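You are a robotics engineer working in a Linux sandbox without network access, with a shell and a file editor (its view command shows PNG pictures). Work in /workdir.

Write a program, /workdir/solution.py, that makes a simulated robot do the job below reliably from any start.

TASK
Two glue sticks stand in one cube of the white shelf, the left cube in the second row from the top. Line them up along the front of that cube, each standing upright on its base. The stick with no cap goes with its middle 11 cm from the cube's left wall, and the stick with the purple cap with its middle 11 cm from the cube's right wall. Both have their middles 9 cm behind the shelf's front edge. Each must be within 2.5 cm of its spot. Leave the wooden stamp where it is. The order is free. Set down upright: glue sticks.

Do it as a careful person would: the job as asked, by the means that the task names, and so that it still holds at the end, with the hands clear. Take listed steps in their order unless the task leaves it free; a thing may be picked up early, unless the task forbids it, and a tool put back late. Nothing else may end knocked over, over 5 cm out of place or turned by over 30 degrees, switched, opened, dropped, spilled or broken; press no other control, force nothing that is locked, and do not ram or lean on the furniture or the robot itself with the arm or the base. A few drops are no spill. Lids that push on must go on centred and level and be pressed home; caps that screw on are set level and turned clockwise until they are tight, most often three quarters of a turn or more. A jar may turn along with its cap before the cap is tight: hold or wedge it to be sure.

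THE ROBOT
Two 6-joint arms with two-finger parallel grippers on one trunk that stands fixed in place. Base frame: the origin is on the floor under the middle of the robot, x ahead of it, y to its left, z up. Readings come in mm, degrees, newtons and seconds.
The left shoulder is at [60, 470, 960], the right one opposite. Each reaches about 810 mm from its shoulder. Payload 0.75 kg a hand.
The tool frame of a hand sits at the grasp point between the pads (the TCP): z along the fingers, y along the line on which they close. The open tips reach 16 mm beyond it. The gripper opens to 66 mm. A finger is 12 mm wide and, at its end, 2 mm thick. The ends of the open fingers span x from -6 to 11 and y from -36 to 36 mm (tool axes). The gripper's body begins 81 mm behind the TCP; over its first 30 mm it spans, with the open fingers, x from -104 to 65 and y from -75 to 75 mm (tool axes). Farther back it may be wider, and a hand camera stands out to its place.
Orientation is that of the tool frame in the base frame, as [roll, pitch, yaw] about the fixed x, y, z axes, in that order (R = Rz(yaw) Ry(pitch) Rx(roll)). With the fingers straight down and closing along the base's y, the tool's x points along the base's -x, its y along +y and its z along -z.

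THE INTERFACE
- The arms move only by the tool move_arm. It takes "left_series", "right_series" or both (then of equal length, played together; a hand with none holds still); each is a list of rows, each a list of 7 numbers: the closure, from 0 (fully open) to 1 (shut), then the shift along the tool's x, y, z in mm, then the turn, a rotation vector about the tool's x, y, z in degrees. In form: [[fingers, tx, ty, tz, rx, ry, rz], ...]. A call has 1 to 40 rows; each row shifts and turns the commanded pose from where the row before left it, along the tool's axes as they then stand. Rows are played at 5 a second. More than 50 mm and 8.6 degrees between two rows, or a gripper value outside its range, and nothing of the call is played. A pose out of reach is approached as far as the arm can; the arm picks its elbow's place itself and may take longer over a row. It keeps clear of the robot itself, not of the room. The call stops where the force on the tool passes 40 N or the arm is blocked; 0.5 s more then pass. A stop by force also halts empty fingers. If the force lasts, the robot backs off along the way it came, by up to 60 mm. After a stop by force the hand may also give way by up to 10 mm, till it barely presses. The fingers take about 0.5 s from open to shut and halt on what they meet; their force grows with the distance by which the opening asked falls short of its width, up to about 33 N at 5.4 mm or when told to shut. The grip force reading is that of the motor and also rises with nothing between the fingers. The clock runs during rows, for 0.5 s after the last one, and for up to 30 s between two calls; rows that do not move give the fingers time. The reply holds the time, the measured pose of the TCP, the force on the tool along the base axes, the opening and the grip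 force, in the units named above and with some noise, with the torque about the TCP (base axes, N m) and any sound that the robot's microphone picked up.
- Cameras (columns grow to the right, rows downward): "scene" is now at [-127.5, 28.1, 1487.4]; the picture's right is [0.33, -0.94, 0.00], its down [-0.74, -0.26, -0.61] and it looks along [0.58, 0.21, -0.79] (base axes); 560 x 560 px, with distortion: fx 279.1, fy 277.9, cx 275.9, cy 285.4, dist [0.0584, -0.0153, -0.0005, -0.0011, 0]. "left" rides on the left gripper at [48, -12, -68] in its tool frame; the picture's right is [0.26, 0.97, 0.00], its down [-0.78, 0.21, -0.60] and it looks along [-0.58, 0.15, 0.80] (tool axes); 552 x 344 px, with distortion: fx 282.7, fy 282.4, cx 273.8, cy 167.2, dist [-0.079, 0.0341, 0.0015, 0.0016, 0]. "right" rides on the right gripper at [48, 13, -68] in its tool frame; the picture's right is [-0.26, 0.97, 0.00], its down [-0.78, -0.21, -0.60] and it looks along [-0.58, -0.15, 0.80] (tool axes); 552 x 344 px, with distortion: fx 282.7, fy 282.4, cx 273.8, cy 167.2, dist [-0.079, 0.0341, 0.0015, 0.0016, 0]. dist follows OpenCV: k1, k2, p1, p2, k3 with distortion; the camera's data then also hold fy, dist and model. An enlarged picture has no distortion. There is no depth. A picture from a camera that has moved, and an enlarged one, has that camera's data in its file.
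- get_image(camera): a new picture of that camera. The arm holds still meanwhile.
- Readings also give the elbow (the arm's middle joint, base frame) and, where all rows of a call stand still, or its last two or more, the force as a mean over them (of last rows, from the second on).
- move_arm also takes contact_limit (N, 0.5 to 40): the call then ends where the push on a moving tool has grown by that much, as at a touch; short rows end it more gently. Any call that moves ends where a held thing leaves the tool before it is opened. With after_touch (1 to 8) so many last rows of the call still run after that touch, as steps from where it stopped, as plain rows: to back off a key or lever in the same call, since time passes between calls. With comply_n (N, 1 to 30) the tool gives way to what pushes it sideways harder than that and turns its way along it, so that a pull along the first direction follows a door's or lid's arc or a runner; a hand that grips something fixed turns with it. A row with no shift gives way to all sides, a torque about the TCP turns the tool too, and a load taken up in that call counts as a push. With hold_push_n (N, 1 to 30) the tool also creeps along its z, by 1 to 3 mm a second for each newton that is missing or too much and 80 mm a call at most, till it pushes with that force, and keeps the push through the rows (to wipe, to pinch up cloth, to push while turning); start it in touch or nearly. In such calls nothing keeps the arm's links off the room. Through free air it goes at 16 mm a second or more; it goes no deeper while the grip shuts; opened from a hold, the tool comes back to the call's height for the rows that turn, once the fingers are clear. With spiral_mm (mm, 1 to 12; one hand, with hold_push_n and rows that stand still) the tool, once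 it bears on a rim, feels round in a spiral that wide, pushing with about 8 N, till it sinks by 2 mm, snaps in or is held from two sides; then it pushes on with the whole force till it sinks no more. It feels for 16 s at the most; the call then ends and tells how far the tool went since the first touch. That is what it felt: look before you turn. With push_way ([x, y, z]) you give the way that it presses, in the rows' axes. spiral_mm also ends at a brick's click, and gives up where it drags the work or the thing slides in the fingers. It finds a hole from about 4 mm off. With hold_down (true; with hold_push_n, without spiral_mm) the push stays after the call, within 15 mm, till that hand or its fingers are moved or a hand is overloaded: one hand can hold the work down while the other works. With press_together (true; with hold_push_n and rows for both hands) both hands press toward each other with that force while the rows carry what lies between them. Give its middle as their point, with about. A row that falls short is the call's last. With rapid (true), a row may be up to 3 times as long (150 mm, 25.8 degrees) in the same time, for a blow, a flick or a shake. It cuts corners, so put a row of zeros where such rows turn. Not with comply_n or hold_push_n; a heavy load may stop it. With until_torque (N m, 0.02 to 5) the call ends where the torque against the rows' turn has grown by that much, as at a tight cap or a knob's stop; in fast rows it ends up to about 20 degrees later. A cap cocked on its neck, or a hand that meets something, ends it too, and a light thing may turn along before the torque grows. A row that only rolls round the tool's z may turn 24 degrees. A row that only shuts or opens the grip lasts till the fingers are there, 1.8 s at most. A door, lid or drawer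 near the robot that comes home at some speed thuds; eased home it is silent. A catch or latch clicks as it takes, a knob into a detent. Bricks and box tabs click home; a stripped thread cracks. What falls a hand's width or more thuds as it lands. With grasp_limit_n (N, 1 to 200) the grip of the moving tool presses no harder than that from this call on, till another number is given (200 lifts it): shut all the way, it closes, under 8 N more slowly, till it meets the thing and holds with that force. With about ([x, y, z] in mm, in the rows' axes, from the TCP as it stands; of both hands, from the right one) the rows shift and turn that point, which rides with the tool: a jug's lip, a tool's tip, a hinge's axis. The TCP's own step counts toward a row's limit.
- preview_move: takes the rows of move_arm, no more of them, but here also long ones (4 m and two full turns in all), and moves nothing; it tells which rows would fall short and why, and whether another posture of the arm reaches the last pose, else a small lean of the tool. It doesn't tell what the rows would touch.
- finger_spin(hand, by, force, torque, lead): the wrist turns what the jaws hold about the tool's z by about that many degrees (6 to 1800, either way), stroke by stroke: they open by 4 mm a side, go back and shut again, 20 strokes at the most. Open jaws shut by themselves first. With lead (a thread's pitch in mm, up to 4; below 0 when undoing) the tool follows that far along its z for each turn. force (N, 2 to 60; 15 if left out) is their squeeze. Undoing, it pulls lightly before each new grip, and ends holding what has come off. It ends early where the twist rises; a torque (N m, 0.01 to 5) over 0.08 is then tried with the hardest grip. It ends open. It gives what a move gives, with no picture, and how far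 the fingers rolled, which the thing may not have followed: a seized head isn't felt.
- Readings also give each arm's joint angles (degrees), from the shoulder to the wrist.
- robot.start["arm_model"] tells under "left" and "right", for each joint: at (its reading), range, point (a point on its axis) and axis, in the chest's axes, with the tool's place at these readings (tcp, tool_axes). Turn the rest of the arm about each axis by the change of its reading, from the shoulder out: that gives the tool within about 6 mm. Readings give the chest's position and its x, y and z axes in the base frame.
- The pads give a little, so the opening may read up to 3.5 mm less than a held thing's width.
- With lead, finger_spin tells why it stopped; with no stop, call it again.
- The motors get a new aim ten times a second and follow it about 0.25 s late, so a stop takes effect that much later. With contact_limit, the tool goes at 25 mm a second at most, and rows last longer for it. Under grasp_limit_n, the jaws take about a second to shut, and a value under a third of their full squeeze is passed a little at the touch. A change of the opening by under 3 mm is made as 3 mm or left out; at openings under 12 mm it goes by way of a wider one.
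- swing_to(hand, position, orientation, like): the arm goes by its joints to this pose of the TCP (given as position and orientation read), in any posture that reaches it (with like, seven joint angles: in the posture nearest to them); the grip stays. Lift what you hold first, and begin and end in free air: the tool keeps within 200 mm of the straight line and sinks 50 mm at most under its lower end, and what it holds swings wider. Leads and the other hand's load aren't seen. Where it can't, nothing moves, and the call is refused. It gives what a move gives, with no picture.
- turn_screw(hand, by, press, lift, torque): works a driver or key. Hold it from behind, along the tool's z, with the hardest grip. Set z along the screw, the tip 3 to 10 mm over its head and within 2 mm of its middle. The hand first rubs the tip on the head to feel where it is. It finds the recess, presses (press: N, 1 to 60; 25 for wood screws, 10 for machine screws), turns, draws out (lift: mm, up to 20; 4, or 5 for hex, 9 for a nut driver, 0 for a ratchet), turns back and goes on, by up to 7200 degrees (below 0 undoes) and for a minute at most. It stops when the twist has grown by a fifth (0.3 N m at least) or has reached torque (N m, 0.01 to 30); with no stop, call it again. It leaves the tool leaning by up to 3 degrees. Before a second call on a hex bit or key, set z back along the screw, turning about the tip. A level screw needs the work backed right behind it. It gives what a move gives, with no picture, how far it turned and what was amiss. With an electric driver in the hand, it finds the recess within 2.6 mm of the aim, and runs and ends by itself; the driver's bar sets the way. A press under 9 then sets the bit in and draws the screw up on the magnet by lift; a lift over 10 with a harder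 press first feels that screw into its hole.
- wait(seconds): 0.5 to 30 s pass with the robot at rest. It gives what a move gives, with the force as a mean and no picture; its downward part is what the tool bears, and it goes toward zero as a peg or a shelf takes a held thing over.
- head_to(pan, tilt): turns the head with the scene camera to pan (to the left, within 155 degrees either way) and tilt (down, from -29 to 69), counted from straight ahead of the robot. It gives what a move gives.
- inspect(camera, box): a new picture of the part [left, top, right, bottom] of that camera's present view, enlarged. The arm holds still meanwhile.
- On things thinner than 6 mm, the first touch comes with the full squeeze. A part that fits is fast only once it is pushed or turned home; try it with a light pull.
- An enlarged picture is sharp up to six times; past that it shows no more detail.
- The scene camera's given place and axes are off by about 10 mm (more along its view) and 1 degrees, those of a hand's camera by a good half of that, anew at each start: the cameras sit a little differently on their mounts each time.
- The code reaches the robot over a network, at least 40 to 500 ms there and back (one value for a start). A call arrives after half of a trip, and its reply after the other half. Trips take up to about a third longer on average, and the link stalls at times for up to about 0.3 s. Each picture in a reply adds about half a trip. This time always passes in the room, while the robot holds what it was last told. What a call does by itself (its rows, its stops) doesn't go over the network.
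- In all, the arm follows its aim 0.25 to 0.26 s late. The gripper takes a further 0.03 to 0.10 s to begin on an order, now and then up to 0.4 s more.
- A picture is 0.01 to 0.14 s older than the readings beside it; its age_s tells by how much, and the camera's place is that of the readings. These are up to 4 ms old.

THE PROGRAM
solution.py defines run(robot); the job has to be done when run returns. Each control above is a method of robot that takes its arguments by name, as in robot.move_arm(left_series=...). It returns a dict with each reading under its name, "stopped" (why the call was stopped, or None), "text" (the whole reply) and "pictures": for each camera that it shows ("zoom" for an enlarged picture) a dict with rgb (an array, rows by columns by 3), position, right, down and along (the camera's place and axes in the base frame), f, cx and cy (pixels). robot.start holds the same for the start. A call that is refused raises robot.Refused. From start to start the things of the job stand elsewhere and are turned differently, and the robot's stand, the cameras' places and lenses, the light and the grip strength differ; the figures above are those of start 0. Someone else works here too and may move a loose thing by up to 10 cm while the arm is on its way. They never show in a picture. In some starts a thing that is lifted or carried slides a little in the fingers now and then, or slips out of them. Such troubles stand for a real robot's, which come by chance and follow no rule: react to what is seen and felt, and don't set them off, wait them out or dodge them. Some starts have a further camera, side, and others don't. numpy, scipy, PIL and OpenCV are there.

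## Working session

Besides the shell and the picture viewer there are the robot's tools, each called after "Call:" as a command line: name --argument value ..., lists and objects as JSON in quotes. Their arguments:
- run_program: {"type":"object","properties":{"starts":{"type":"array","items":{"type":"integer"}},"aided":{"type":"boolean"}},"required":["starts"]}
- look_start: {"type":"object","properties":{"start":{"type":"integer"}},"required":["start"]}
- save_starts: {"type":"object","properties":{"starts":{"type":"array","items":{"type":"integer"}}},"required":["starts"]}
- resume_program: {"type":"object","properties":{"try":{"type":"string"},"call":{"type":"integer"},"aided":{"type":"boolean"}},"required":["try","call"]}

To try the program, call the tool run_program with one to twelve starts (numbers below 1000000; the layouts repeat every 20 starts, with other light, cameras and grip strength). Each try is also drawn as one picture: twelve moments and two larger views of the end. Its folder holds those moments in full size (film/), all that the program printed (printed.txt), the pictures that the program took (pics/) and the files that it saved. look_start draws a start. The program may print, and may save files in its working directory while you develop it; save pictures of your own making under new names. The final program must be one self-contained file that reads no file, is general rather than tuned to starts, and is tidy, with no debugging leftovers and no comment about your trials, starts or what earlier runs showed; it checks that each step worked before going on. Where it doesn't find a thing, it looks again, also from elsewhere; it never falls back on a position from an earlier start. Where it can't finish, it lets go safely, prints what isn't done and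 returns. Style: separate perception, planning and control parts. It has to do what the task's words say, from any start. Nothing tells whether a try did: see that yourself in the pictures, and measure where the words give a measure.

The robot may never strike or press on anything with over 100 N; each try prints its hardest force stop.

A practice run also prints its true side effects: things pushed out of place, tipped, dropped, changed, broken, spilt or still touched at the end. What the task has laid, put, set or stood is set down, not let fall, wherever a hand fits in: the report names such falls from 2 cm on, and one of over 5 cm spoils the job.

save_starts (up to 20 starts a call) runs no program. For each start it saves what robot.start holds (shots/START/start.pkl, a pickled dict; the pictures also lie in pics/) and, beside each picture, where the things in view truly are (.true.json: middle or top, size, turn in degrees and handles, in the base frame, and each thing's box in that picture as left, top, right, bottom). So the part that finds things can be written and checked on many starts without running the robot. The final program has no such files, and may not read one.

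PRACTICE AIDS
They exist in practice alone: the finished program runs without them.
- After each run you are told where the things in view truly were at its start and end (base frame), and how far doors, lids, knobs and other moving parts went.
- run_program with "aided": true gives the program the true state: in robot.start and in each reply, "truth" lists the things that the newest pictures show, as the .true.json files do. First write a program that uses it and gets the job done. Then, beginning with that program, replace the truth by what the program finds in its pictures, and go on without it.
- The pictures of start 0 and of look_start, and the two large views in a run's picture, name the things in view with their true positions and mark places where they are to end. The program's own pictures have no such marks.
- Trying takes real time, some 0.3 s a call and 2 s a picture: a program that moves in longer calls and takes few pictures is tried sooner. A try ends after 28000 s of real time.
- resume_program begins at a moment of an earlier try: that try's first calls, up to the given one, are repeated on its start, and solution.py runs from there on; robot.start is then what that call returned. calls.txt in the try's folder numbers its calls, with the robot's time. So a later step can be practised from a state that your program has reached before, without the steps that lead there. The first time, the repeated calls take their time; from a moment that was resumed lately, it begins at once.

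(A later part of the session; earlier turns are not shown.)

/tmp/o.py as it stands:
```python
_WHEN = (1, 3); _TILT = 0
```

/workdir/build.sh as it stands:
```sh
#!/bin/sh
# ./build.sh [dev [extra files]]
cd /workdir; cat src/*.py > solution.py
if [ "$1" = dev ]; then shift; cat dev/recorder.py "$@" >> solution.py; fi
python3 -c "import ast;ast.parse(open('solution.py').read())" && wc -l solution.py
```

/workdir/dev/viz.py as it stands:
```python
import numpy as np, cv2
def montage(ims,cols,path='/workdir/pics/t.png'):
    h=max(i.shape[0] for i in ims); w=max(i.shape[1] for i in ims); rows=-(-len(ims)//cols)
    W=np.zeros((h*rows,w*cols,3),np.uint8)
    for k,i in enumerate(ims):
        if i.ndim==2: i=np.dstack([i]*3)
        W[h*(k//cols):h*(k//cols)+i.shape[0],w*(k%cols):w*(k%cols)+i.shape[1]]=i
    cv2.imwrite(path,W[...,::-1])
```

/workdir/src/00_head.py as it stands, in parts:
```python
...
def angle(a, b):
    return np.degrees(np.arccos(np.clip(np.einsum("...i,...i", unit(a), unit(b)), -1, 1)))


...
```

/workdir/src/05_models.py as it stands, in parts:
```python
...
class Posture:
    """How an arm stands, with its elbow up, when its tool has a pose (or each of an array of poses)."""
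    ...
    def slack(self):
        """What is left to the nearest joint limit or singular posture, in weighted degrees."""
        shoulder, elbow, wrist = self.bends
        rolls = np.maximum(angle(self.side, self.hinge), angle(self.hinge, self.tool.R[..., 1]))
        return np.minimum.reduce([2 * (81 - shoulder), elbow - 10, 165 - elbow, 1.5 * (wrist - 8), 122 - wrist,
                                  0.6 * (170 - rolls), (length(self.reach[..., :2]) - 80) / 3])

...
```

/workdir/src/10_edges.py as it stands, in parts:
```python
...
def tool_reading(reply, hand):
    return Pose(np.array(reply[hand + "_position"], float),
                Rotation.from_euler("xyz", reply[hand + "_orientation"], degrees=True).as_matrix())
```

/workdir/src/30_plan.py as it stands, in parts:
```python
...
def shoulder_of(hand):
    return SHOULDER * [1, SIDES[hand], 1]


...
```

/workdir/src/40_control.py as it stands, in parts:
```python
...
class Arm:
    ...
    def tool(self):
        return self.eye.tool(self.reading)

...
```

Call:
run_program --starts '[60,62,67]' --aided true

```text
start 60: the program ran to its end; ended at 237 s after 160 calls; force stops 0; side effects: none; picture: runs/014_start60/film.png
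truly, at the start (base frame, mm): glue stick middle [556.0, 104.0, 784.0], turned -10.0 degrees; second left craft shelf cube top [539.0, 128.0, 743.0], turned -90.0 degrees; glue stick middle [583.0, 27.0, 784.0], turned -90.0 degrees; tall glass middle [467.0, 192.0, 1170.0], turned -84.0 degrees; glue middle [556.0, 104.0, 811.0], slid to 8.0 (shut 0.0, open 20.0); glue stick knob middle [556.0, 104.0, 747.0], turned to 720.0 degrees (shut 0.0, open 1800.0); construction paper middle [475.0, -235.0, 744.0], its own corners [[414.0, -112.0, 744.0], [385.0, -340.0, 744.0], [536.0, -358.0, 744.0], [564.0, -130.0, 744.0]], 100% lying open; construction paper middle [468.0, -230.0, 744.0], its own corners [[390.0, -117.0, 744.0], [394.0, -346.0, 744.0], [546.0, -343.0, 744.0], [542.0, -114.0, 744.0]], 100% lying open; construction paper middle [461.0, -225.0, 743.0], its own corners [[393.0, -105.0, 743.0], [377.0, -334.0, 743.0], [529.0, -344.0, 743.0], [545.0, -116.0, 743.0]], 100% lying open; construction paper middle [454.0, -220.0, 743.0], its own corners [[372.0, -110.0, 743.0], [384.0, -338.0, 743.0], [536.0, -331.0, 743.0], [524.0, -102.0, 743.0]], 100% lying open; glue cap middle [583.0, 27.0, 813.0], turned -90.0 degrees; food box middle [439.0, -227.0, 1126.0], turned -90.0 degrees; art brush middle [475.0, 173.0, 1222.0], turned -67.0 degrees; art brush middle [480.0, 207.0, 1220.0], turned 11.0 degrees; art brush middle [485.0, 180.0, 1222.0], turned -35.0 degrees; art brush middle [489.0, 197.0, 1222.0], turned 13.0 degrees
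truly, at the end (base frame, mm): glue stick middle [439.0, 185.0, 784.0], turned 2.0 degrees; second left craft shelf cube top [539.0, 128.0, 743.0], turned -90.0 degrees; glue stick middle [437.0, 67.0, 784.0], turned -79.0 degrees; food box middle [439.0, -227.0, 1126.0], turned -90.0 degrees; lid middle [439.0, -227.0, 1155.0], turned -90.0 degrees; glue middle [439.0, 185.0, 811.0], slid to 8.0 (shut 0.0, open 20.0); tall glass middle [467.0, 192.0, 1170.0], turned -84.0 degrees; glue stick knob middle [439.0, 185.0, 747.0], turned to 720.0 degrees (shut 0.0, open 1800.0); glue cap middle [437.0, 67.0, 813.0], turned -79.0 degrees; construction paper middle [454.0, -220.0, 743.0], its own corners [[372.0, -110.0, 743.0], [384.0, -338.0, 743.0], [536.0, -331.0, 743.0], [524.0, -102.0, 743.0]], 100% lying open; construction paper middle [461.0, -225.0, 743.0], its own corners [[393.0, -105.0, 743.0], [377.0, -334.0, 743.0], [529.0, -344.0, 743.0], [545.0, -116.0, 743.0]], 100% lying open; art brush middle [480.0, 207.0, 1220.0], turned 11.0 degrees; art brush middle [475.0, 173.0, 1222.0], turned -67.0 degrees; construction paper middle [468.0, -230.0, 744.0], its own corners [[390.0, -117.0, 744.0], [394.0, -346.0, 744.0], [546.0, -343.0, 744.0], [542.0, -114.0, 744.0]], 100% lying open; art brush middle [489.0, 197.0, 1222.0], turned 13.0 degrees; construction paper middle [475.0, -235.0, 744.0], its own corners [[414.0, -112.0, 744.0], [385.0, -340.0, 744.0], [536.0, -358.0, 744.0], [564.0, -130.0, 744.0]], 100% lying open
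truly, parts that move: glue slides from 0 (shut) to 20 (open) mm: 8 at the start, 8 to 8 on the way, 8 at the end; glue stick knob turns from 0 (shut) to 1800 (open) degrees: 720 at the start, 720 to 720 on the way, 720 at the end; glue stick knob turns from 0 (shut) to 1800 (open) degrees: 720 at the start, 720 to 720 on the way, 720 at the end; glue stick knob turns from 0 (shut) to 1800 (open) degrees: -0 at the start, -0 to -0 on the way, -0 at the end; glue stick knob turns from 0 (shut) to 1800 (open) degrees: 720 at the start, 720 to 720 on the way, 720 at the end; glue stick knob turns from 0 (shut) to 1800 (open) degrees: 720 at the start, 720 to 720 on the way, 720 at the end; glue stick knob turns from 0 (shut) to 1800 (open) degrees: 720 at the start, 720 to 720 on the way, 720 at the end; glue stick knob turns from 0 (shut) to 1800 (open) degrees: 720 at the start, 720 to 720 on the way, 720 at the end
Looking again: (injected) the thing left the tool.
Looking again: (injected) the thing left the tool.
Both glue sticks stand on their spots.
calls 160 cpu 31

start 62: the program ran to its end; ended at 173 s after 121 calls; force stops 0; side effects: none; picture: runs/014_start62/film.png
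truly, at the start (base frame, mm): glue stick middle [462.0, -57.0, 784.0], turned -165.0 degrees; second left craft shelf cube top [489.0, -73.0, 743.0], turned -90.0 degrees; glue stick middle [450.0, -173.0, 784.0], turned -90.0 degrees; tall glass middle [417.0, -8.0, 1170.0], turned -84.0 degrees; glue cap middle [450.0, -173.0, 813.0], turned -90.0 degrees; art brush middle [425.0, -28.0, 1222.0], turned -67.0 degrees; glue middle [462.0, -57.0, 811.0], slid to 8.0 (shut 0.0, open 20.0); art brush middle [430.0, 7.0, 1220.0], turned 11.0 degrees; art brush middle [439.0, -3.0, 1222.0], turned 13.0 degrees; food box middle [389.0, -428.0, 1126.0], turned -90.0 degrees; lid middle [389.0, -428.0, 1155.0], turned -90.0 degrees; glue stick knob middle [450.0, -173.0, 747.0], turned to -0.0 degrees (shut 0.0, open 1800.0); glue stick knob middle [462.0, -57.0, 747.0], turned to 720.0 degrees (shut 0.0, open 1800.0); star stamp middle [550.0, -73.0, 756.0], turned -90.0 degrees; ball of yarn middle [545.0, -427.0, 1135.0], turned -89.0 degrees; construction paper middle [404.0, -420.0, 743.0], its own corners [[322.0, -310.0, 743.0], [334.0, -538.0, 743.0], [486.0, -531.0, 743.0], [474.0, -302.0, 743.0]], 100% lying open
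truly, at the end (base frame, mm): glue stick middle [389.0, -13.0, 784.0], turned -143.0 degrees; second left craft shelf cube top [489.0, -73.0, 743.0], turned -90.0 degrees; glue stick middle [375.0, -127.0, 784.0], turned -79.0 degrees; food box middle [389.0, -428.0, 1126.0], turned -90.0 degrees; glue cap middle [375.0, -127.0, 813.0], turned -79.0 degrees; lid middle [389.0, -428.0, 1155.0], turned -90.0 degrees; glue stick knob middle [375.0, -127.0, 747.0], turned to 0.0 degrees (shut 0.0, open 1800.0); construction paper middle [404.0, -420.0, 743.0], its own corners [[322.0, -310.0, 743.0], [334.0, -538.0, 743.0], [486.0, -531.0, 743.0], [474.0, -302.0, 743.0]], 100% lying open; construction paper middle [411.0, -425.0, 743.0], its own corners [[343.0, -305.0, 743.0], [327.0, -534.0, 743.0], [479.0, -545.0, 743.0], [495.0, -316.0, 743.0]], 100% lying open; glue middle [389.0, -13.0, 811.0], slid to 8.0 (shut 0.0, open 20.0); construction paper middle [418.0, -430.0, 744.0], its own corners [[340.0, -317.0, 744.0], [344.0, -546.0, 744.0], [496.0, -543.0, 744.0], [492.0, -314.0, 744.0]], 100% lying open; construction paper middle [425.0, -435.0, 744.0], its own corners [[364.0, -312.0, 744.0], [335.0, -540.0, 744.0], [486.0, -558.0, 744.0], [514.0, -330.0, 744.0]], 100% lying open; tall glass middle [417.0, -8.0, 1170.0], turned -84.0 degrees; glue stick knob middle [389.0, -13.0, 747.0], turned to 720.0 degrees (shut 0.0, open 1800.0); art brush middle [425.0, -28.0, 1222.0], turned -67.0 degrees; ball of yarn middle [545.0, -427.0, 1135.0], turned -89.0 degrees
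truly, parts that move: glue slides from 0 (shut) to 20 (open) mm: 8 at the start, 8 to 8 on the way, 8 at the end; glue stick knob turns from 0 (shut) to 1800 (open) degrees: -0 at the start, -0 to -0 on the way, -0 at the end; glue stick knob turns from 0 (shut) to 1800 (open) degrees: 720 at the start, 720 to 720 on the way, 720 at the end; glue stick knob turns from 0 (shut) to 1800 (open) degrees: -0 at the start, -0 to -0 on the way, -0 at the end; glue stick knob turns from 0 (shut) to 1800 (open) degrees: 720 at the start, 720 to 720 on the way, 720 at the end; glue stick knob turns from 0 (shut) to 1800 (open) degrees: 720 at the start, 720 to 720 on the way, 720 at the end; glue stick knob turns from 0 (shut) to 1800 (open) degrees: 720 at the start, 720 to 720 on the way, 720 at the end; glue stick knob turns from 0 (shut) to 1800 (open) degrees: 720 at the start, 720 to 720 on the way, 720 at the end
Looking again: (injected) the thing left the tool.
Looking again: (injected) the thing left the tool.
Both glue sticks stand on their spots.
calls 121 cpu 29

start 67: the program ran to its end; ended at 135 s after 91 calls; force stops 0; side effects: none; picture: runs/014_start67/film.png
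truly, at the start (base frame, mm): glue stick middle [465.0, 62.0, 784.0], turned 157.0 degrees; second left craft shelf cube top [539.0, -73.0, 743.0], turned -90.0 degrees; glue stick middle [504.0, -173.0, 784.0], turned -90.0 degrees; tall glass middle [467.0, -8.0, 1170.0], turned -84.0 degrees; glue cap middle [504.0, -173.0, 813.0], turned -90.0 degrees; art brush middle [475.0, -28.0, 1222.0], turned -67.0 degrees; food box middle [439.0, -428.0, 1126.0], turned -90.0 degrees; art brush middle [485.0, -20.0, 1222.0], turned -35.0 degrees; art brush middle [480.0, 7.0, 1220.0], turned 11.0 degrees; art brush middle [489.0, -3.0, 1222.0], turned 13.0 degrees; lid middle [439.0, -428.0, 1155.0], turned -90.0 degrees; glue stick knob middle [504.0, -173.0, 747.0], turned to -0.0 degrees (shut 0.0, open 1800.0); glue middle [465.0, 62.0, 811.0], slid to 8.0 (shut 0.0, open 20.0); glue stick knob middle [465.0, 62.0, 747.0], turned to 720.0 degrees (shut 0.0, open 1800.0); ball of yarn middle [595.0, -427.0, 1135.0], turned -89.0 degrees; construction paper middle [454.0, -420.0, 743.0], its own corners [[372.0, -310.0, 743.0], [384.0, -538.0, 743.0], [536.0, -531.0, 743.0], [524.0, -302.0, 743.0]], 100% lying open
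truly, at the end (base frame, mm): glue stick middle [437.0, -10.0, 784.0], turned 127.0 degrees; second left craft shelf cube top [539.0, -73.0, 743.0], turned -90.0 degrees; glue stick middle [436.0, -129.0, 784.0], turned -91.0 degrees; food box middle [439.0, -428.0, 1126.0], turned -90.0 degrees; glue cap middle [436.0, -129.0, 813.0], turned -91.0 degrees; lid middle [439.0, -428.0, 1155.0], turned -90.0 degrees; glue stick knob middle [436.0, -129.0, 747.0], turned to -0.0 degrees (shut 0.0, open 1800.0); glue middle [437.0, -10.0, 811.0], slid to 8.0 (shut 0.0, open 20.0); construction paper middle [454.0, -420.0, 743.0], its own corners [[372.0, -310.0, 743.0], [384.0, -538.0, 743.0], [536.0, -531.0, 743.0], [524.0, -302.0, 743.0]], 100% lying open; construction paper middle [461.0, -425.0, 743.0], its own corners [[393.0, -305.0, 743.0], [377.0, -534.0, 743.0], [529.0, -545.0, 743.0], [545.0, -316.0, 743.0]], 100% lying open; tall glass middle [467.0, -8.0, 1170.0], turned -84.0 degrees; construction paper middle [468.0, -430.0, 744.0], its own corners [[390.0, -317.0, 744.0], [394.0, -546.0, 744.0], [546.0, -543.0, 744.0], [542.0, -314.0, 744.0]], 100% lying open
truly, parts that move: glue stick knob turns from 0 (shut) to 1800 (open) degrees: -0 at the start, -0 to -0 on the way, -0 at the end; glue slides from 0 (shut) to 20 (open) mm: 8 at the start, 8 to 8 on the way, 8 at the end; glue stick knob turns from 0 (shut) to 1800 (open) degrees: 720 at the start, 720 to 720 on the way, 720 at the end; glue stick knob turns from 0 (shut) to 1800 (open) degrees: -0 at the start, -0 to 720 on the way, -0 at the end; glue stick knob turns from 0 (shut) to 1800 (open) degrees: 0 at the start, 0 to 0 on the way, 0 at the end; glue stick knob turns from 0 (shut) to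 1800 (open) degrees: 0 at the start, 0 to 0 on the way, 0 at the end; glue stick knob turns from 0 (shut) to 1800 (open) degrees: 0 at the start, 0 to 0 on the way, 0 at the end; glue stick knob turns from 0 (shut) to 1800 (open) degrees: 0 at the start, 0 to 0 on the way, 0 at the end
Looking again: (injected) the thing left the tool.
Both glue sticks stand on their spots.
calls 91 cpu 23
```

```bash
cd /workdir && python3 dev/summ.py 014
```

```text
014_start60 cube 361 128 s348 L66ocs e13 L57o 
  #16 l o(211,-23)>(90,59) c0.01 o50 h10 p45 aim[-2  1  1] aim[-3  1  1] w17.7 ih(2 0.4 -1 t0)g20 
   !! #40 carry RAISED Setback('(injected) the thing left the tool') e9 L65ocs 
  #47 l o(110,15)>(90,59) c0.04 o50 h0 p45 aim[-2  0  1] aim[-3  1  1] w18.0 ih(-1 -0.1 1 t0)g19 ih(-1 -0.1 0 t0)g20 ih(-1 0.0 0 t0)g1 e10 L64ocs 
  #86 l c(238,-101)>(90,-59) c0.08 o50 h-20 p31 aim[-2  0  1] aim[-2  1  1] w17.4 ih(1 0.1 1 t0)g20 
   !! #111 carry RAISED Setback('(injected) the thing left the tool') e10 L64ocs 
  #118 l c(121,-59)>(90,-59) c0.06 o50 h-10 p45 e9 aim[-2  0  1] aim[-2  1  1] w17.7 ih(0 0.4 0 t0)g16 ih(0 0.4 0 t0)g21 ih(0 0.4 0 t0)g1 L66ocs
014_start62 cube 291 -76 s336 e10 L71ocs L58oc 
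  #16 r o(166,15)>(90,59) c0.02 o50 h0 p37 aim[-2  0 -1] aim[-3  0  0] w17.4 ih(2 -0.3 2 t0)g18 
   !! #37 carry RAISED Setback('(injected) the thing left the tool') L70ocs 
  #44 r o(146,26)>(90,59) c0.06 o50 h-20 p53 aim[-1 -2  0] aim[-2 -3  0] w17.7 ih(0 -0.4 1 t0)g18 ih(0 -0.4 1 t0)g20 ih(0 -0.3 1 t0)g0 L70ocs 
  #86 r c(155,-100)>(90,-59) c0.06 o50 h-30 p37 aim[-3 -1 -1] aim[-3 -1  0] w18.0 ih(1 -0.3 0 t0)g21 
   !! #111 carry RAISED Setback('(injected) the thing left the tool') L70ocs
014_start67 cube 352 -70 s364 e12 L59ocs L60cs 
  #16 r c(158,-101)>(90,-59) c0.03 o50 h-30 p37 aim[ 0 -2  0] aim[ 0 -2  1] w18.0 ih(1 -0.3 1 t0)g20 
   !! #39 carry RAISED Setback('(injected) the thing left the tool') L60ocs 
  #46 r o(120,136)>(90,59) c0.13 o36 h40 p31 aim[-1 -5  0] aim[-1 -4  1] w18.0 ih(-0 -0.5 1 t0)g21 ih(-0 -0.5 1 t0)g17 ih(-0 -0.5 1 t0)g0 L64ocs
```

```bash
cd /workdir && printf '_WHEN = (1,); _TILT = 24\n' > /tmp/o.py; ./build.sh dev dev/f_drop.py /tmp/o.py
```

```text
1319 solution.py
```

Call:
run_program --starts '[60,62,67,65]' --aided true

```text
start 60: the program ran to its end; ended at 361 s after 204 calls; force stops 0; side effects: glue stick tipped; glue stick was dropped, not set down; glue stick was let fall 5 cm into its place; picture: runs/015_start60/film.png
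truly, at the start (base frame, mm): glue stick middle [556.0, 104.0, 784.0], turned -10.0 degrees; second left craft shelf cube top [539.0, 128.0, 743.0], turned -90.0 degrees; glue stick middle [583.0, 27.0, 784.0], turned -90.0 degrees; tall glass middle [467.0, 192.0, 1170.0], turned -84.0 degrees; glue middle [556.0, 104.0, 811.0], slid to 8.0 (shut 0.0, open 20.0); glue stick knob middle [556.0, 104.0, 747.0], turned to 720.0 degrees (shut 0.0, open 1800.0); construction paper middle [475.0, -235.0, 744.0], its own corners [[414.0, -112.0, 744.0], [385.0, -340.0, 744.0], [536.0, -358.0, 744.0], [564.0, -130.0, 744.0]], 100% lying open; construction paper middle [468.0, -230.0, 744.0], its own corners [[390.0, -117.0, 744.0], [394.0, -346.0, 744.0], [546.0, -343.0, 744.0], [542.0, -114.0, 744.0]], 100% lying open; construction paper middle [461.0, -225.0, 743.0], its own corners [[393.0, -105.0, 743.0], [377.0, -334.0, 743.0], [529.0, -344.0, 743.0], [545.0, -116.0, 743.0]], 100% lying open; construction paper middle [454.0, -220.0, 743.0], its own corners [[372.0, -110.0, 743.0], [384.0, -338.0, 743.0], [536.0, -331.0, 743.0], [524.0, -102.0, 743.0]], 100% lying open; glue cap middle [583.0, 27.0, 813.0], turned -90.0 degrees; food box middle [439.0, -227.0, 1126.0], turned -90.0 degrees; art brush middle [475.0, 173.0, 1222.0], turned -67.0 degrees; art brush middle [480.0, 207.0, 1220.0], turned 11.0 degrees; art brush middle [485.0, 180.0, 1222.0], turned -35.0 degrees; art brush middle [489.0, 197.0, 1222.0], turned 13.0 degrees
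truly, at the end (base frame, mm): glue stick middle [415.0, 141.0, 753.0], turned -90.0 degrees; second left craft shelf cube top [539.0, 128.0, 743.0], turned -90.0 degrees; glue stick middle [435.0, 68.0, 784.0], turned -72.0 degrees; food box middle [439.0, -227.0, 1126.0], turned -90.0 degrees; lid middle [439.0, -227.0, 1155.0], turned -90.0 degrees; glue middle [388.0, 141.0, 753.0], slid to 8.0 (shut 0.0, open 20.0); tall glass middle [467.0, 192.0, 1170.0], turned -84.0 degrees; glue cap middle [435.0, 68.0, 813.0], turned -72.0 degrees; glue stick knob middle [452.0, 142.0, 753.0], turned to 720.0 degrees (shut 0.0, open 1800.0); construction paper middle [454.0, -220.0, 743.0], its own corners [[372.0, -110.0, 743.0], [384.0, -338.0, 743.0], [536.0, -331.0, 743.0], [524.0, -102.0, 743.0]], 100% lying open; construction paper middle [461.0, -225.0, 743.0], its own corners [[393.0, -105.0, 743.0], [377.0, -334.0, 743.0], [529.0, -344.0, 743.0], [545.0, -116.0, 743.0]], 100% lying open; art brush middle [480.0, 207.0, 1220.0], turned 11.0 degrees; art brush middle [475.0, 173.0, 1222.0], turned -67.0 degrees; construction paper middle [468.0, -230.0, 744.0], its own corners [[390.0, -117.0, 744.0], [394.0, -346.0, 744.0], [546.0, -343.0, 744.0], [542.0, -114.0, 744.0]], 100% lying open; art brush middle [489.0, 197.0, 1222.0], turned 13.0 degrees; construction paper middle [475.0, -235.0, 744.0], its own corners [[414.0, -112.0, 744.0], [385.0, -340.0, 744.0], [536.0, -358.0, 744.0], [564.0, -130.0, 744.0]], 100% lying open
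truly, parts that move: glue slides from 0 (shut) to 20 (open) mm: 8 at the start, 8 to 8 on the way, 8 at the end; glue stick knob turns from 0 (shut) to 1800 (open) degrees: 720 at the start, 720 to 720 on the way, 720 at the end; glue stick knob turns from 0 (shut) to 1800 (open) degrees: 720 at the start, 720 to 720 on the way, 720 at the end; glue stick knob turns from 0 (shut) to 1800 (open) degrees: -0 at the start, -0 to -0 on the way, -0 at the end; glue stick knob turns from 0 (shut) to 1800 (open) degrees: 720 at the start, 720 to 720 on the way, 720 at the end; glue stick knob turns from 0 (shut) to 1800 (open) degrees: 720 at the start, 720 to 720 on the way, 720 at the end; glue stick knob turns from 0 (shut) to 1800 (open) degrees: 720 at the start, 720 to 720 on the way, 720 at the end; glue stick knob turns from 0 (shut) to 1800 (open) degrees: 720 at the start, 720 to 720 on the way, 720 at the end
Looking again: (injected) the thing left the tool.
Looking again: the hand has no clear way.
Looking again: the hand has no clear way.
Looking again: the hand has no clear way.
Looking again: the hand has no clear way.
Looking again: the hand has no clear way.
Looking again: the hand has no clear way.
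Looking again: the hand has no clear way.
Looking again: the hand has no clear way.
Looking again: the hand has no clear way.
Looking again: the hand has no clear way.
Looking again: the hand has no clear way.
Not done: the glue stick with no cap does not stand on its spot.
calls 204 cpu 81

start 62: the program ran to its end; ended at 130 s after 86 calls; force stops 0; side effects: glue stick tipped; picture: runs/015_start62/film.png
truly, at the start (base frame, mm): glue stick middle [462.0, -57.0, 784.0], turned -165.0 degrees; second left craft shelf cube top [489.0, -73.0, 743.0], turned -90.0 degrees; glue stick middle [450.0, -173.0, 784.0], turned -90.0 degrees; tall glass middle [417.0, -8.0, 1170.0], turned -84.0 degrees; glue cap middle [450.0, -173.0, 813.0], turned -90.0 degrees; art brush middle [425.0, -28.0, 1222.0], turned -67.0 degrees; glue middle [462.0, -57.0, 811.0], slid to 8.0 (shut 0.0, open 20.0); art brush middle [430.0, 7.0, 1220.0], turned 11.0 degrees; art brush middle [439.0, -3.0, 1222.0], turned 13.0 degrees; food box middle [389.0, -428.0, 1126.0], turned -90.0 degrees; lid middle [389.0, -428.0, 1155.0], turned -90.0 degrees; glue stick knob middle [450.0, -173.0, 747.0], turned to -0.0 degrees (shut 0.0, open 1800.0); glue stick knob middle [462.0, -57.0, 747.0], turned to 720.0 degrees (shut 0.0, open 1800.0); star stamp middle [550.0, -73.0, 756.0], turned -90.0 degrees; ball of yarn middle [545.0, -427.0, 1135.0], turned -89.0 degrees; construction paper middle [404.0, -420.0, 743.0], its own corners [[322.0, -310.0, 743.0], [334.0, -538.0, 743.0], [486.0, -531.0, 743.0], [474.0, -302.0, 743.0]], 100% lying open
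truly, at the end (base frame, mm): glue stick middle [483.0, -53.0, 753.0], turned -99.0 degrees; second left craft shelf cube top [489.0, -73.0, 743.0], turned -90.0 degrees; glue stick middle [390.0, -131.0, 784.0], turned -90.0 degrees; food box middle [389.0, -428.0, 1126.0], turned -90.0 degrees; lid middle [389.0, -428.0, 1155.0], turned -90.0 degrees; glue cap middle [390.0, -131.0, 813.0], turned -90.0 degrees; glue stick knob middle [390.0, -131.0, 747.0], turned to -0.0 degrees (shut 0.0, open 1800.0); construction paper middle [404.0, -420.0, 743.0], its own corners [[322.0, -310.0, 743.0], [334.0, -538.0, 743.0], [486.0, -531.0, 743.0], [474.0, -302.0, 743.0]], 100% lying open; construction paper middle [411.0, -425.0, 743.0], its own corners [[343.0, -305.0, 743.0], [327.0, -534.0, 743.0], [479.0, -545.0, 743.0], [495.0, -316.0, 743.0]], 100% lying open; construction paper middle [418.0, -430.0, 744.0], its own corners [[340.0, -317.0, 744.0], [344.0, -546.0, 744.0], [496.0, -543.0, 744.0], [492.0, -314.0, 744.0]], 100% lying open; construction paper middle [425.0, -435.0, 744.0], its own corners [[364.0, -312.0, 744.0], [335.0, -540.0, 744.0], [486.0, -558.0, 744.0], [514.0, -330.0, 744.0]], 100% lying open; tall glass middle [417.0, -8.0, 1170.0], turned -84.0 degrees; art brush middle [425.0, -28.0, 1222.0], turned -67.0 degrees; glue stick knob middle [446.0, -47.0, 753.0], turned to 720.0 degrees (shut 0.0, open 1800.0); ball of yarn middle [545.0, -427.0, 1135.0], turned -89.0 degrees
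truly, parts that move: glue slides from 0 (shut) to 20 (open) mm: 8 at the start, 8 to 8 on the way, 8 at the end; glue stick knob turns from 0 (shut) to 1800 (open) degrees: -0 at the start, -0 to -0 on the way, -0 at the end; glue stick knob turns from 0 (shut) to 1800 (open) degrees: 720 at the start, 720 to 720 on the way, 720 at the end; glue stick knob turns from 0 (shut) to 1800 (open) degrees: -0 at the start, -0 to -0 on the way, -0 at the end; glue stick knob turns from 0 (shut) to 1800 (open) degrees: 720 at the start, 720 to 720 on the way, 720 at the end; glue stick knob turns from 0 (shut) to 1800 (open) degrees: 720 at the start, 720 to 720 on the way, 720 at the end; glue stick knob turns from 0 (shut) to 1800 (open) degrees: 720 at the start, 720 to 720 on the way, 720 at the end; glue stick knob turns from 0 (shut) to 1800 (open) degrees: 720 at the start, 720 to 720 on the way, 720 at the end
Looking again: (injected) the thing left the tool.
Not done: the glue stick with no cap does not stand on its spot.
calls 86 cpu 27

start 67: the program ran to its end; ended at 73 s after 41 calls; force stops 0; side effects: spare glue stick tipped; picture: runs/015_start67/film.png
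truly, at the start (base frame, mm): glue stick middle [465.0, 62.0, 784.0], turned 157.0 degrees; second left craft shelf cube top [539.0, -73.0, 743.0], turned -90.0 degrees; glue stick middle [504.0, -173.0, 784.0], turned -90.0 degrees; tall glass middle [467.0, -8.0, 1170.0], turned -84.0 degrees; glue cap middle [504.0, -173.0, 813.0], turned -90.0 degrees; art brush middle [475.0, -28.0, 1222.0], turned -67.0 degrees; food box middle [439.0, -428.0, 1126.0], turned -90.0 degrees; art brush middle [485.0, -20.0, 1222.0], turned -35.0 degrees; art brush middle [480.0, 7.0, 1220.0], turned 11.0 degrees; art brush middle [489.0, -3.0, 1222.0], turned 13.0 degrees; lid middle [439.0, -428.0, 1155.0], turned -90.0 degrees; glue stick knob middle [504.0, -173.0, 747.0], turned to -0.0 degrees (shut 0.0, open 1800.0); glue middle [465.0, 62.0, 811.0], slid to 8.0 (shut 0.0, open 20.0); glue stick knob middle [465.0, 62.0, 747.0], turned to 720.0 degrees (shut 0.0, open 1800.0); ball of yarn middle [595.0, -427.0, 1135.0], turned -89.0 degrees; construction paper middle [454.0, -420.0, 743.0], its own corners [[372.0, -310.0, 743.0], [384.0, -538.0, 743.0], [536.0, -531.0, 743.0], [524.0, -302.0, 743.0]], 100% lying open
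truly, at the end (base frame, mm): glue stick middle [465.0, 62.0, 784.0], turned 157.0 degrees; second left craft shelf cube top [539.0, -73.0, 743.0], turned -90.0 degrees; glue cap middle [390.0, -88.0, 753.0], turned 106.0 degrees; glue middle [465.0, 62.0, 811.0], slid to 8.0 (shut 0.0, open 20.0); glue stick knob middle [465.0, 62.0, 747.0], turned to 720.0 degrees (shut 0.0, open 1800.0); star stamp middle [604.0, -73.0, 756.0], turned -90.0 degrees; tall glass middle [467.0, -8.0, 1170.0], turned -84.0 degrees; construction paper middle [454.0, -420.0, 743.0], its own corners [[372.0, -310.0, 743.0], [384.0, -538.0, 743.0], [536.0, -531.0, 743.0], [524.0, -302.0, 743.0]], 100% lying open; construction paper middle [461.0, -425.0, 743.0], its own corners [[393.0, -305.0, 743.0], [377.0, -534.0, 743.0], [529.0, -545.0, 743.0], [545.0, -316.0, 743.0]], 100% lying open; construction paper middle [468.0, -430.0, 744.0], its own corners [[390.0, -317.0, 744.0], [394.0, -546.0, 744.0], [546.0, -543.0, 744.0], [542.0, -314.0, 744.0]], 100% lying open; construction paper middle [475.0, -435.0, 744.0], its own corners [[414.0, -312.0, 744.0], [385.0, -540.0, 744.0], [536.0, -558.0, 744.0], [564.0, -330.0, 744.0]], 100% lying open; ball of yarn middle [449.0, -16.0, 430.0], turned -91.0 degrees; art brush middle [475.0, -28.0, 1222.0], turned -67.0 degrees; art brush middle [485.0, -20.0, 1222.0], turned -35.0 degrees; art brush middle [480.0, 7.0, 1220.0], turned 11.0 degrees; art brush middle [489.0, -3.0, 1222.0], turned 13.0 degrees
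truly, parts that move: glue stick knob turns from 0 (shut) to 1800 (open) degrees: -0 at the start, -0 to -0 on the way, -0 at the end; glue slides from 0 (shut) to 20 (open) mm: 8 at the start, 8 to 8 on the way, 8 at the end; glue stick knob turns from 0 (shut) to 1800 (open) degrees: 720 at the start, 720 to 720 on the way, 720 at the end; glue stick knob turns from 0 (shut) to 1800 (open) degrees: -0 at the start, -0 to 720 on the way, 720 at the end; glue stick knob turns from 0 (shut) to 1800 (open) degrees: 0 at the start, 0 to 0 on the way, 0 at the end; glue stick knob turns from 0 (shut) to 1800 (open) degrees: 0 at the start, 0 to 0 on the way, 0 at the end; glue stick knob turns from 0 (shut) to 1800 (open) degrees: 0 at the start, 0 to 0 on the way, 0 at the end; glue stick knob turns from 0 (shut) to 1800 (open) degrees: 0 at the start, 0 to 0 on the way, 0 at the end
Looking again: (injected) the thing left the tool.
Looking again: the hand has no clear way.
Looking again: the hand has no clear way.
Looking again: the hand has no clear way.
Looking again: the hand has no clear way.
Looking again: the hand has no clear way.
Looking again: the hand has no clear way.
Looking again: the hand has no clear way.
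Looking again: the hand has no clear way.
Looking again: the hand has no clear way.
Looking again: the hand has no clear way.
Looking again: the hand has no clear way.
Looking again: the hand has no clear way.
Looking again: the hand has no clear way.
Stopping: the hand has no clear way.
Not done: the glue stick with no cap does not stand on its spot; the glue stick with the purple cap does not stand on its spot.
calls 41 cpu 23

start 65: the program ran to its end; ended at 84 s after 48 calls; force stops 0; side effects: glue stick tipped; glue stick was dropped, not set down; glue stick was let fall 6 cm into its place; picture: runs/015_start65/film.png
truly, at the start (base frame, mm): glue stick middle [677.0, -172.0, 784.0], turned -167.0 degrees; second left craft shelf cube top [639.0, -172.0, 743.0], turned -90.0 degrees; glue stick middle [639.0, -298.0, 784.0], turned -90.0 degrees; tall glass middle [567.0, -108.0, 1170.0], turned -84.0 degrees; food box middle [539.0, -527.0, 1126.0], turned -90.0 degrees; glue cap middle [639.0, -298.0, 813.0], turned -90.0 degrees; lid middle [539.0, -527.0, 1155.0], turned -90.0 degrees; art brush middle [575.0, -127.0, 1222.0], turned -67.0 degrees; art brush middle [580.0, -93.0, 1220.0], turned 11.0 degrees; glue stick knob middle [639.0, -298.0, 747.0], turned to -0.0 degrees (shut 0.0, open 1800.0); art brush middle [589.0, -103.0, 1222.0], turned 13.0 degrees; construction paper middle [554.0, -520.0, 743.0], its own corners [[472.0, -410.0, 743.0], [484.0, -638.0, 743.0], [636.0, -631.0, 743.0], [624.0, -402.0, 743.0]], 100% lying open; glue middle [677.0, -172.0, 811.0], slid to 8.0 (shut 0.0, open 20.0); construction paper middle [561.0, -525.0, 743.0], its own corners [[493.0, -405.0, 743.0], [477.0, -634.0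, 743.0], [629.0, -644.0, 743.0], [645.0, -416.0, 743.0]], 100% lying open; construction paper middle [568.0, -530.0, 744.0], its own corners [[490.0, -417.0, 744.0], [494.0, -646.0, 744.0], [646.0, -643.0, 744.0], [642.0, -414.0, 744.0]], 100% lying open; construction paper middle [575.0, -535.0, 744.0], its own corners [[514.0, -412.0, 744.0], [485.0, -640.0, 744.0], [636.0, -658.0, 744.0], [664.0, -430.0, 744.0]], 100% lying open
truly, at the end (base frame, mm): glue stick middle [630.0, -110.0, 753.0], turned 141.0 degrees; second left craft shelf cube top [639.0, -172.0, 743.0], turned -90.0 degrees; glue stick middle [639.0, -298.0, 784.0], turned -90.0 degrees; glue stick knob middle [607.0, -139.0, 753.0], turned to 720.0 degrees (shut 0.0, open 1800.0); glue cap middle [639.0, -298.0, 813.0], turned -90.0 degrees; glue stick knob middle [639.0, -298.0, 747.0], turned to -0.0 degrees (shut 0.0, open 1800.0); star stamp middle [739.0, -198.0, 756.0], turned -90.0 degrees; tall glass middle [567.0, -108.0, 1170.0], turned -84.0 degrees; ball of yarn middle [549.0, -116.0, 430.0], turned -91.0 degrees; construction paper middle [554.0, -520.0, 743.0], its own corners [[472.0, -410.0, 743.0], [484.0, -638.0, 743.0], [636.0, -631.0, 743.0], [624.0, -402.0, 743.0]], 100% lying open; construction paper middle [561.0, -525.0, 743.0], its own corners [[493.0, -405.0, 743.0], [477.0, -634.0, 743.0], [629.0, -644.0, 743.0], [645.0, -416.0, 743.0]], 100% lying open; art brush middle [575.0, -127.0, 1222.0], turned -67.0 degrees; art brush middle [580.0, -93.0, 1220.0], turned 11.0 degrees; art brush middle [589.0, -103.0, 1222.0], turned 13.0 degrees; construction paper middle [568.0, -530.0, 744.0], its own corners [[490.0, -417.0, 744.0], [494.0, -646.0, 744.0], [646.0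, -643.0, 744.0], [642.0, -414.0, 744.0]], 100% lying open; construction paper middle [575.0, -535.0, 744.0], its own corners [[514.0, -412.0, 744.0], [485.0, -640.0, 744.0], [636.0, -658.0, 744.0], [664.0, -430.0, 744.0]], 100% lying open
truly, parts that move: glue stick knob turns from 0 (shut) to 1800 (open) degrees: -0 at the start, -0 to 720 on the way, 720 at the end; glue slides from 0 (shut) to 20 (open) mm: 8 at the start, 8 to 8 on the way, 8 at the end; glue stick knob turns from 0 (shut) to 1800 (open) degrees: -0 at the start, -0 to -0 on the way, -0 at the end; glue stick knob turns from 0 (shut) to 1800 (open) degrees: 720 at the start, 720 to 720 on the way, 720 at the end; glue stick knob turns from 0 (shut) to 1800 (open) degrees: 720 at the start, 720 to 720 on the way, 720 at the end
Looking again: (injected) the thing left the tool.
Looking again: the hand has no clear way.
Looking again: the hand has no clear way.
Looking again: the hand has no clear way.
Looking again: the hand has no clear way.
Looking again: the hand has no clear way.
Looking again: the hand has no clear way.
Looking again: the hand has no clear way.
Looking again: the hand has no clear way.
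Looking again: the hand has no clear way.
Looking again: the hand has no clear way.
Looking again: the hand has no clear way.
Looking again: the hand has no clear way.
Looking again: the hand has no clear way.
Stopping: the hand has no clear way.
Not done: the glue stick with no cap does not stand on its spot; the glue stick with the purple cap does not stand on its spot.
calls 48 cpu 22
```

```bash
cd /workdir && python3 dev/summ.py 015
```

```text
015_start60 cube 360 128 s346 e11 L65ocs e14 L55o 
  #16 l o(211,-23)>(90,59) c0.01 o50 h10 p45 aim[-2  1  1] aim[-2  1  1] w17.7 ih(2 0.5 0 t0)g21 
   !! #41 carry RAISED Setback('(injected) the thing left the tool') e16 L63ocs(LYING) 
  #49 l o(109,14)>(90,59) c0.50 o36 h-0 p37 
   !! #54 approach RAISED Setback('the hand has no clear way') L62ocs(LYING) 
  #59 l o(109,13)>(90,59) c0.57 o36 h1 p59 
   !! #64 approach RAISED Setback('the hand has no clear way') L66ocs(LYING) 
  #69 l o(109,13)>(90,59) c0.64 o36 h-0 p29 
   !! #74 approach RAISED Setback('the hand has no clear way') L64ocs(LYING) 
  #79 l o(109,13)>(90,59) c0.71 o36 h-1 p53 
   !! #84 approach RAISED Setback('the hand has no clear way') L65ocs(LYING) 
  #89 l o(109,13)>(90,59) c0.77 o36 h-0 p65 
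   !! #94 approach RAISED Setback('the hand has no clear way') L63ocs(LYING) 
  #99 l o(110,13)>(90,59) c0.84 o36 h1 p29 e10 
   !! #104 approach RAISED Setback('the hand has no clear way') e9 L66ocs(LYING) 
  #109 l o(110,13)>(90,59) c0.89 o36 h-1 p45 
   !! #114 approach RAISED Setback('the hand has no clear way') e10 L62ocs(LYING) 
  #119 l o(109,13)>(90,59) c0.97 o36 h1 p65 
   !! #124 approach RAISED Setback('the hand has no clear way') L63ocs(LYING) 
  #129 l o(109,13)>(90,59) c1.05 o36 h1 p37 
   !! #134 approach RAISED Setback('the hand has no clear way') L63ocs(LYING) 
  #139 l o(109,13)>(90,59) c1.13 o36 h-0 p29 e9 
   !! #144 approach RAISED Setback('the hand has no clear way') e10 L60ocs(LYING) 
  #149 l o(109,13)>(90,59) c1.16 o36 h1 p65 
   !! #154 approach RAISED Setback('the hand has no clear way') L65ocs(LYING) 
  #159 l c(239,-102)>(90,-59) c0.08 o50 h-20 p31 aim[-2  1  1] aim[-2  1  1] w17.4 ih(1 0.0 2 t0)g23 ih(2 0.1 2 t0)g24 ih(4 0.2 2 t0)g1 L66ocs(LYING)
015_start62 cube 291 -76 s328 e12 e10 L70ocs L56oc 
  #16 r o(166,14)>(90,59) c0.02 o50 h0 p37 aim[-3  1 -1] aim[-4  1  0] w17.4 ih(2 -0.4 1 t0)g19 
   !! #37 carry RAISED Setback('(injected) the thing left the tool') L69ocs(LYING) 
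  #44 r c(155,-100)>(90,-59) c0.06 o50 h-30 p37 aim[-3 -1 -1] aim[-4 -1  0] w17.7 ih(1 -0.2 2 t0)g20 ih(1 0.0 2 t0)g20 ih(1 0.1 2 t0)g-0 L70ocs(LYING)
015_start65 cube 451 -173 s340 L52ocs e13 L54ocs 
  #16 r o(234,-1)>(90,59) c0.01 o50 h10 p45 aim[-2  2  1] aim[-3  2  1] w17.8 ih(-1 -0.1 -1 t0)g18 
   !! #45 carry RAISED Setback('(injected) the thing left the tool') e17 
   !! #48 survey RAISED Setback('the hand has no clear way') 
   !! #48 survey RAISED Setback('the hand has no clear way') 
   !! #48 survey RAISED Setback('the hand has no clear way') 
   !! #48 survey RAISED Setback('the hand has no clear way') 
   !! #48 survey RAISED Setback('the hand has no clear way') 
   !! #48 survey RAISED Setback('the hand has no clear way') 
   !! #48 survey RAISED Setback('the hand has no clear way') 
   !! #48 survey RAISED Setback('the hand has no clear way') 
   !! #48 survey RAISED Setback('the hand has no clear way') 
   !! #48 survey RAISED Setback('the hand has no clear way') 
   !! #48 survey RAISED Setback('the hand has no clear way') 
   !! #48 survey RAISED Setback('the hand has no clear way') 
   !! #48 survey RAISED Setback('the hand has no clear way') 
   !! #48 rest RAISED Setback('the hand has no clear way')
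015_start67 cube 351 -70 s365 e12 L55ocs L60cs 
  #16 r c(158,-101)>(90,-59) c0.03 o50 h-30 p37 aim[ 0 -2  1] aim[ 0 -2  1] w17.7 ih(2 -0.1 1 t0)g21 
   !! #39 carry RAISED Setback('(injected) the thing left the tool') 
   !! #41 survey RAISED Setback('the hand has no clear way') 
   !! #41 survey RAISED Setback('the hand has no clear way') 
   !! #41 survey RAISED Setback('the hand has no clear way') 
   !! #41 survey RAISED Setback('the hand has no clear way') 
   !! #41 survey RAISED Setback('the hand has no clear way') 
   !! #41 survey RAISED Setback('the hand has no clear way') 
   !! #41 survey RAISED Setback('the hand has no clear way') 
   !! #41 survey RAISED Setback('the hand has no clear way') 
   !! #41 survey RAISED Setback('the hand has no clear way') 
   !! #41 survey RAISED Setback('the hand has no clear way') 
   !! #41 survey RAISED Setback('the hand has no clear way') 
   !! #41 survey RAISED Setback('the hand has no clear way') 
   !! #41 survey RAISED Setback('the hand has no clear way') 
   !! #41 rest RAISED Setback('the hand has no clear way')
```

```bash
cd /workdir; cat dev/layouts.py | head -30; grep -m3 "plan_next\|plan_hover" runs/015_start60/log.txt | tail -1; grep "#49 plan_hover\|#5[0-4] route" runs/015_start60/log.txt;  grep -m2 "#41 " runs/015_start67/log.txt; python3 - <<'E'
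exec(open('/workdir/dev/common.py').read())
for run,h in (('015_start67','right'),('015_start65','right')):
    d=pickle.load(open(f'/workdir/runs/{run}/rec.pkl','rb'))
    for name,k,r in d['calls'][-7:]:
        if name=='move_arm':
            P=Posture(shoulder_of(h),tool_reading(r,h)); print(np.array(r[h+'_joint angles']),P.bends,P.slack().round(),angle(P.side,P.hinge).round(),angle(P.hinge,P.tool.R[:,1]).round(),r[h+'_position'])
for j in d['start']['arm_model']['right']['joints'] if 'joints' in d['start']['arm_model']['right'] else d['start']['arm_model']['right'].items(): print(j)
E
```

```text
# X front, Y centre, open, capped, stamp
L={0:(347,127.5,(556,104),(583,27),(683,127)),1:(347,-122.5,(586,-18),(505,-223),(605,-123)),2:(297,-72.5,(462,-57),(450,-173),(550,-73)),
3:(347,-72.5,(548,55),(539,-204),(639,-104)),4:(297,-22.5,(487,123),(489,-164),(589,-64)),5:(447,-172.5,(677,-172),(639,-298),(739,-198)),
6:(347,-22.5,(368,104),(357,-123),(457,-23)),7:(347,-72.5,(465,62),(504,-173),(604,-73)),8:(347,27.5,(421,172),(539,-29),(639,71)),
9:(347,-72.5,(372,39),(505,-173),(605,-73)),10:(347,-122.5,(591,1),(489,-223),(589,-123)),11:(347,127.5,(621,120),(576,27),(676,127)),
12:(347,-72.5,(460,-109),(498,-173),(598,-73)),13:(347,27.5,(424,159),(539,-25),(639,75)),14:(347,-122.5,(472,2),(367,-223),(467,-123)),
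15:(297,-72.5,(346,85),(489,-135),(589,-35)),16:(397,-72.5,(492,80),(404,-173),(504,-73)),17:(347,-72.5,(519,-100),(502,-173),(602,-73)),
18:(347,-72.5,(533,-34),(602,-173),(702,-73)),19:(297,-22.5,(503,-9),(447,-123),(547,-23))}
#49 plan_next left open[109.4  13.5   9.5]ax[-100.    0.    0.]->open[90.  58.8  0. ] cost 0.50 open 36 pick [72.4 13.5 14.2]h-0 p37 held open[18.5  0.  32.4]ax[-60.   0. -80.]  (3.8s)
#49 plan_hover [-29.7 -44.  112. ]h30 p45  (0.0s)
#54 route   (0.6s)
#54 route path mid [-90.1  13.  164.8]h8 p54  (0.0s)
#41 pass_through  err [-0.5  0.1 -0.2 -0.  -0.2 -2.6] (0.0s)
#41 settle  err [-0.5  0.1 -0.2  0.  -0.3 -2.7] (0.0s)
[ 58.8  48.1   0.   83.4 -58.5  69.2 126.6] [59.2 72.2 69.3] 26.0 59.0 127.0 [442.8, -145.1, 797.7]
[ 59.9  58.6   0.   66.5 -56.3  87.8 103. ] [69.9 55.1 87.9] 22.0 56.0 103.0 [442.2, -141.9, 798.3]
[ 61.4  58.8   0.   65.9 -55.5  88.9 103.2] [70.  54.7 88.9] 22.0 56.0 103.0 [431.0, -133.8, 798.6]
[ 65.8  60.7   0.   58.7 -53.3  95.1 101.3] [71.9 47.4 95.2] 18.0 53.0 101.0 [401.3, -98.8, 813.0]
[ 65.9  60.9   0.   58.2 -53.2  95.4 101. ] [72.2 46.9 95.5] 18.0 53.0 101.0 [400.9, -98.0, 813.0]
[ 65.9  60.9   0.   58.2 -53.2  95.4 101. ] [72.2 46.9 95.5] 18.0 53.0 101.0 [400.8, -98.0, 812.9]
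[ 65.9  59.4   0.   58.3 -53.3  96.7  99.5] [70.7 46.9 96.8] 21.0 53.0 100.0 [400.8, -98.1, 828.0]
[ 43.2  58.2   0.   50.9 -45.1  58.4  41.3] [69.3 39.8 58.3] 23.0 45.0 41.0 [601.5, -127.1, 821.8]
[ 44.6  58.2   0.   53.8 -46.3  58.6  44.1] [69.4 42.6 58.5] 23.0 46.0 44.0 [585.9, -124.4, 806.6]
[ 49.   53.4   0.   62.7 -47.7  58.9  50. ] [64.6 51.6 58.8] 33.0 48.0 50.0 [541.1, -109.7, 810.0]
[ 49.   52.9   0.   63.5 -48.   58.8  50.2] [64.1 52.3 58.7] 34.0 48.0 50.0 [540.0, -110.9, 811.1]
[ 49.   52.9   0.   63.6 -47.8  58.8  50.2] [64.1 52.2 58.8] 34.0 48.0 50.0 [539.7, -110.7, 811.3]
[ 49.1  49.3   0.   63.6 -47.2  59.9  49. ] [60.5 52.5 59.8] 41.0 47.0 49.0 [542.0, -107.8, 846.8]
[ 49.   50.6   0.   63.5 -47.1  60.5  48.5] [61.7 52.3 60.5] 39.0 47.0 49.0 [539.8, -111.6, 834.4]
('at', [37.15, -5.87, 0.0, 112.83, -0.12, 73.51, 37.03])
('range', [[-175.0, 175.0], [-104.0, 70.0], [0.0, 0.0], [2.0, 178.0], [-175.0, 175.0], [-105.0, 126.0], [-175.0, 175.0]])
('point', [[60.0, -470.0, -48.1], [60.0, -470.0, 0.0], [60.0, -470.0, 0.0], [82.8, -452.8, 304.5], [235.2, -337.2, 246.2], [311.5, -279.5, 217.0], [310.9, -280.2, 112.3]])
('axis', [[0.0, 0.0, 1.0], [-0.6039, 0.7971, 0.0], [0.0, 0.0, 0.0], [-0.6039, 0.7971, 0.0], [0.7624, 0.5776, -0.2917], [-0.6043, 0.7967, -0.002], [-0.0054, -0.0065, -1.0]])
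('slides', [False, False, False, False, False, False, False])
('tcp', [310.5, -280.8, 17.3])
('tool_axes', [[-1.0, -0.0018, 0.0046], [-0.0018, 1.0, -0.0065], [-0.0046, -0.0065, -1.0]])
```

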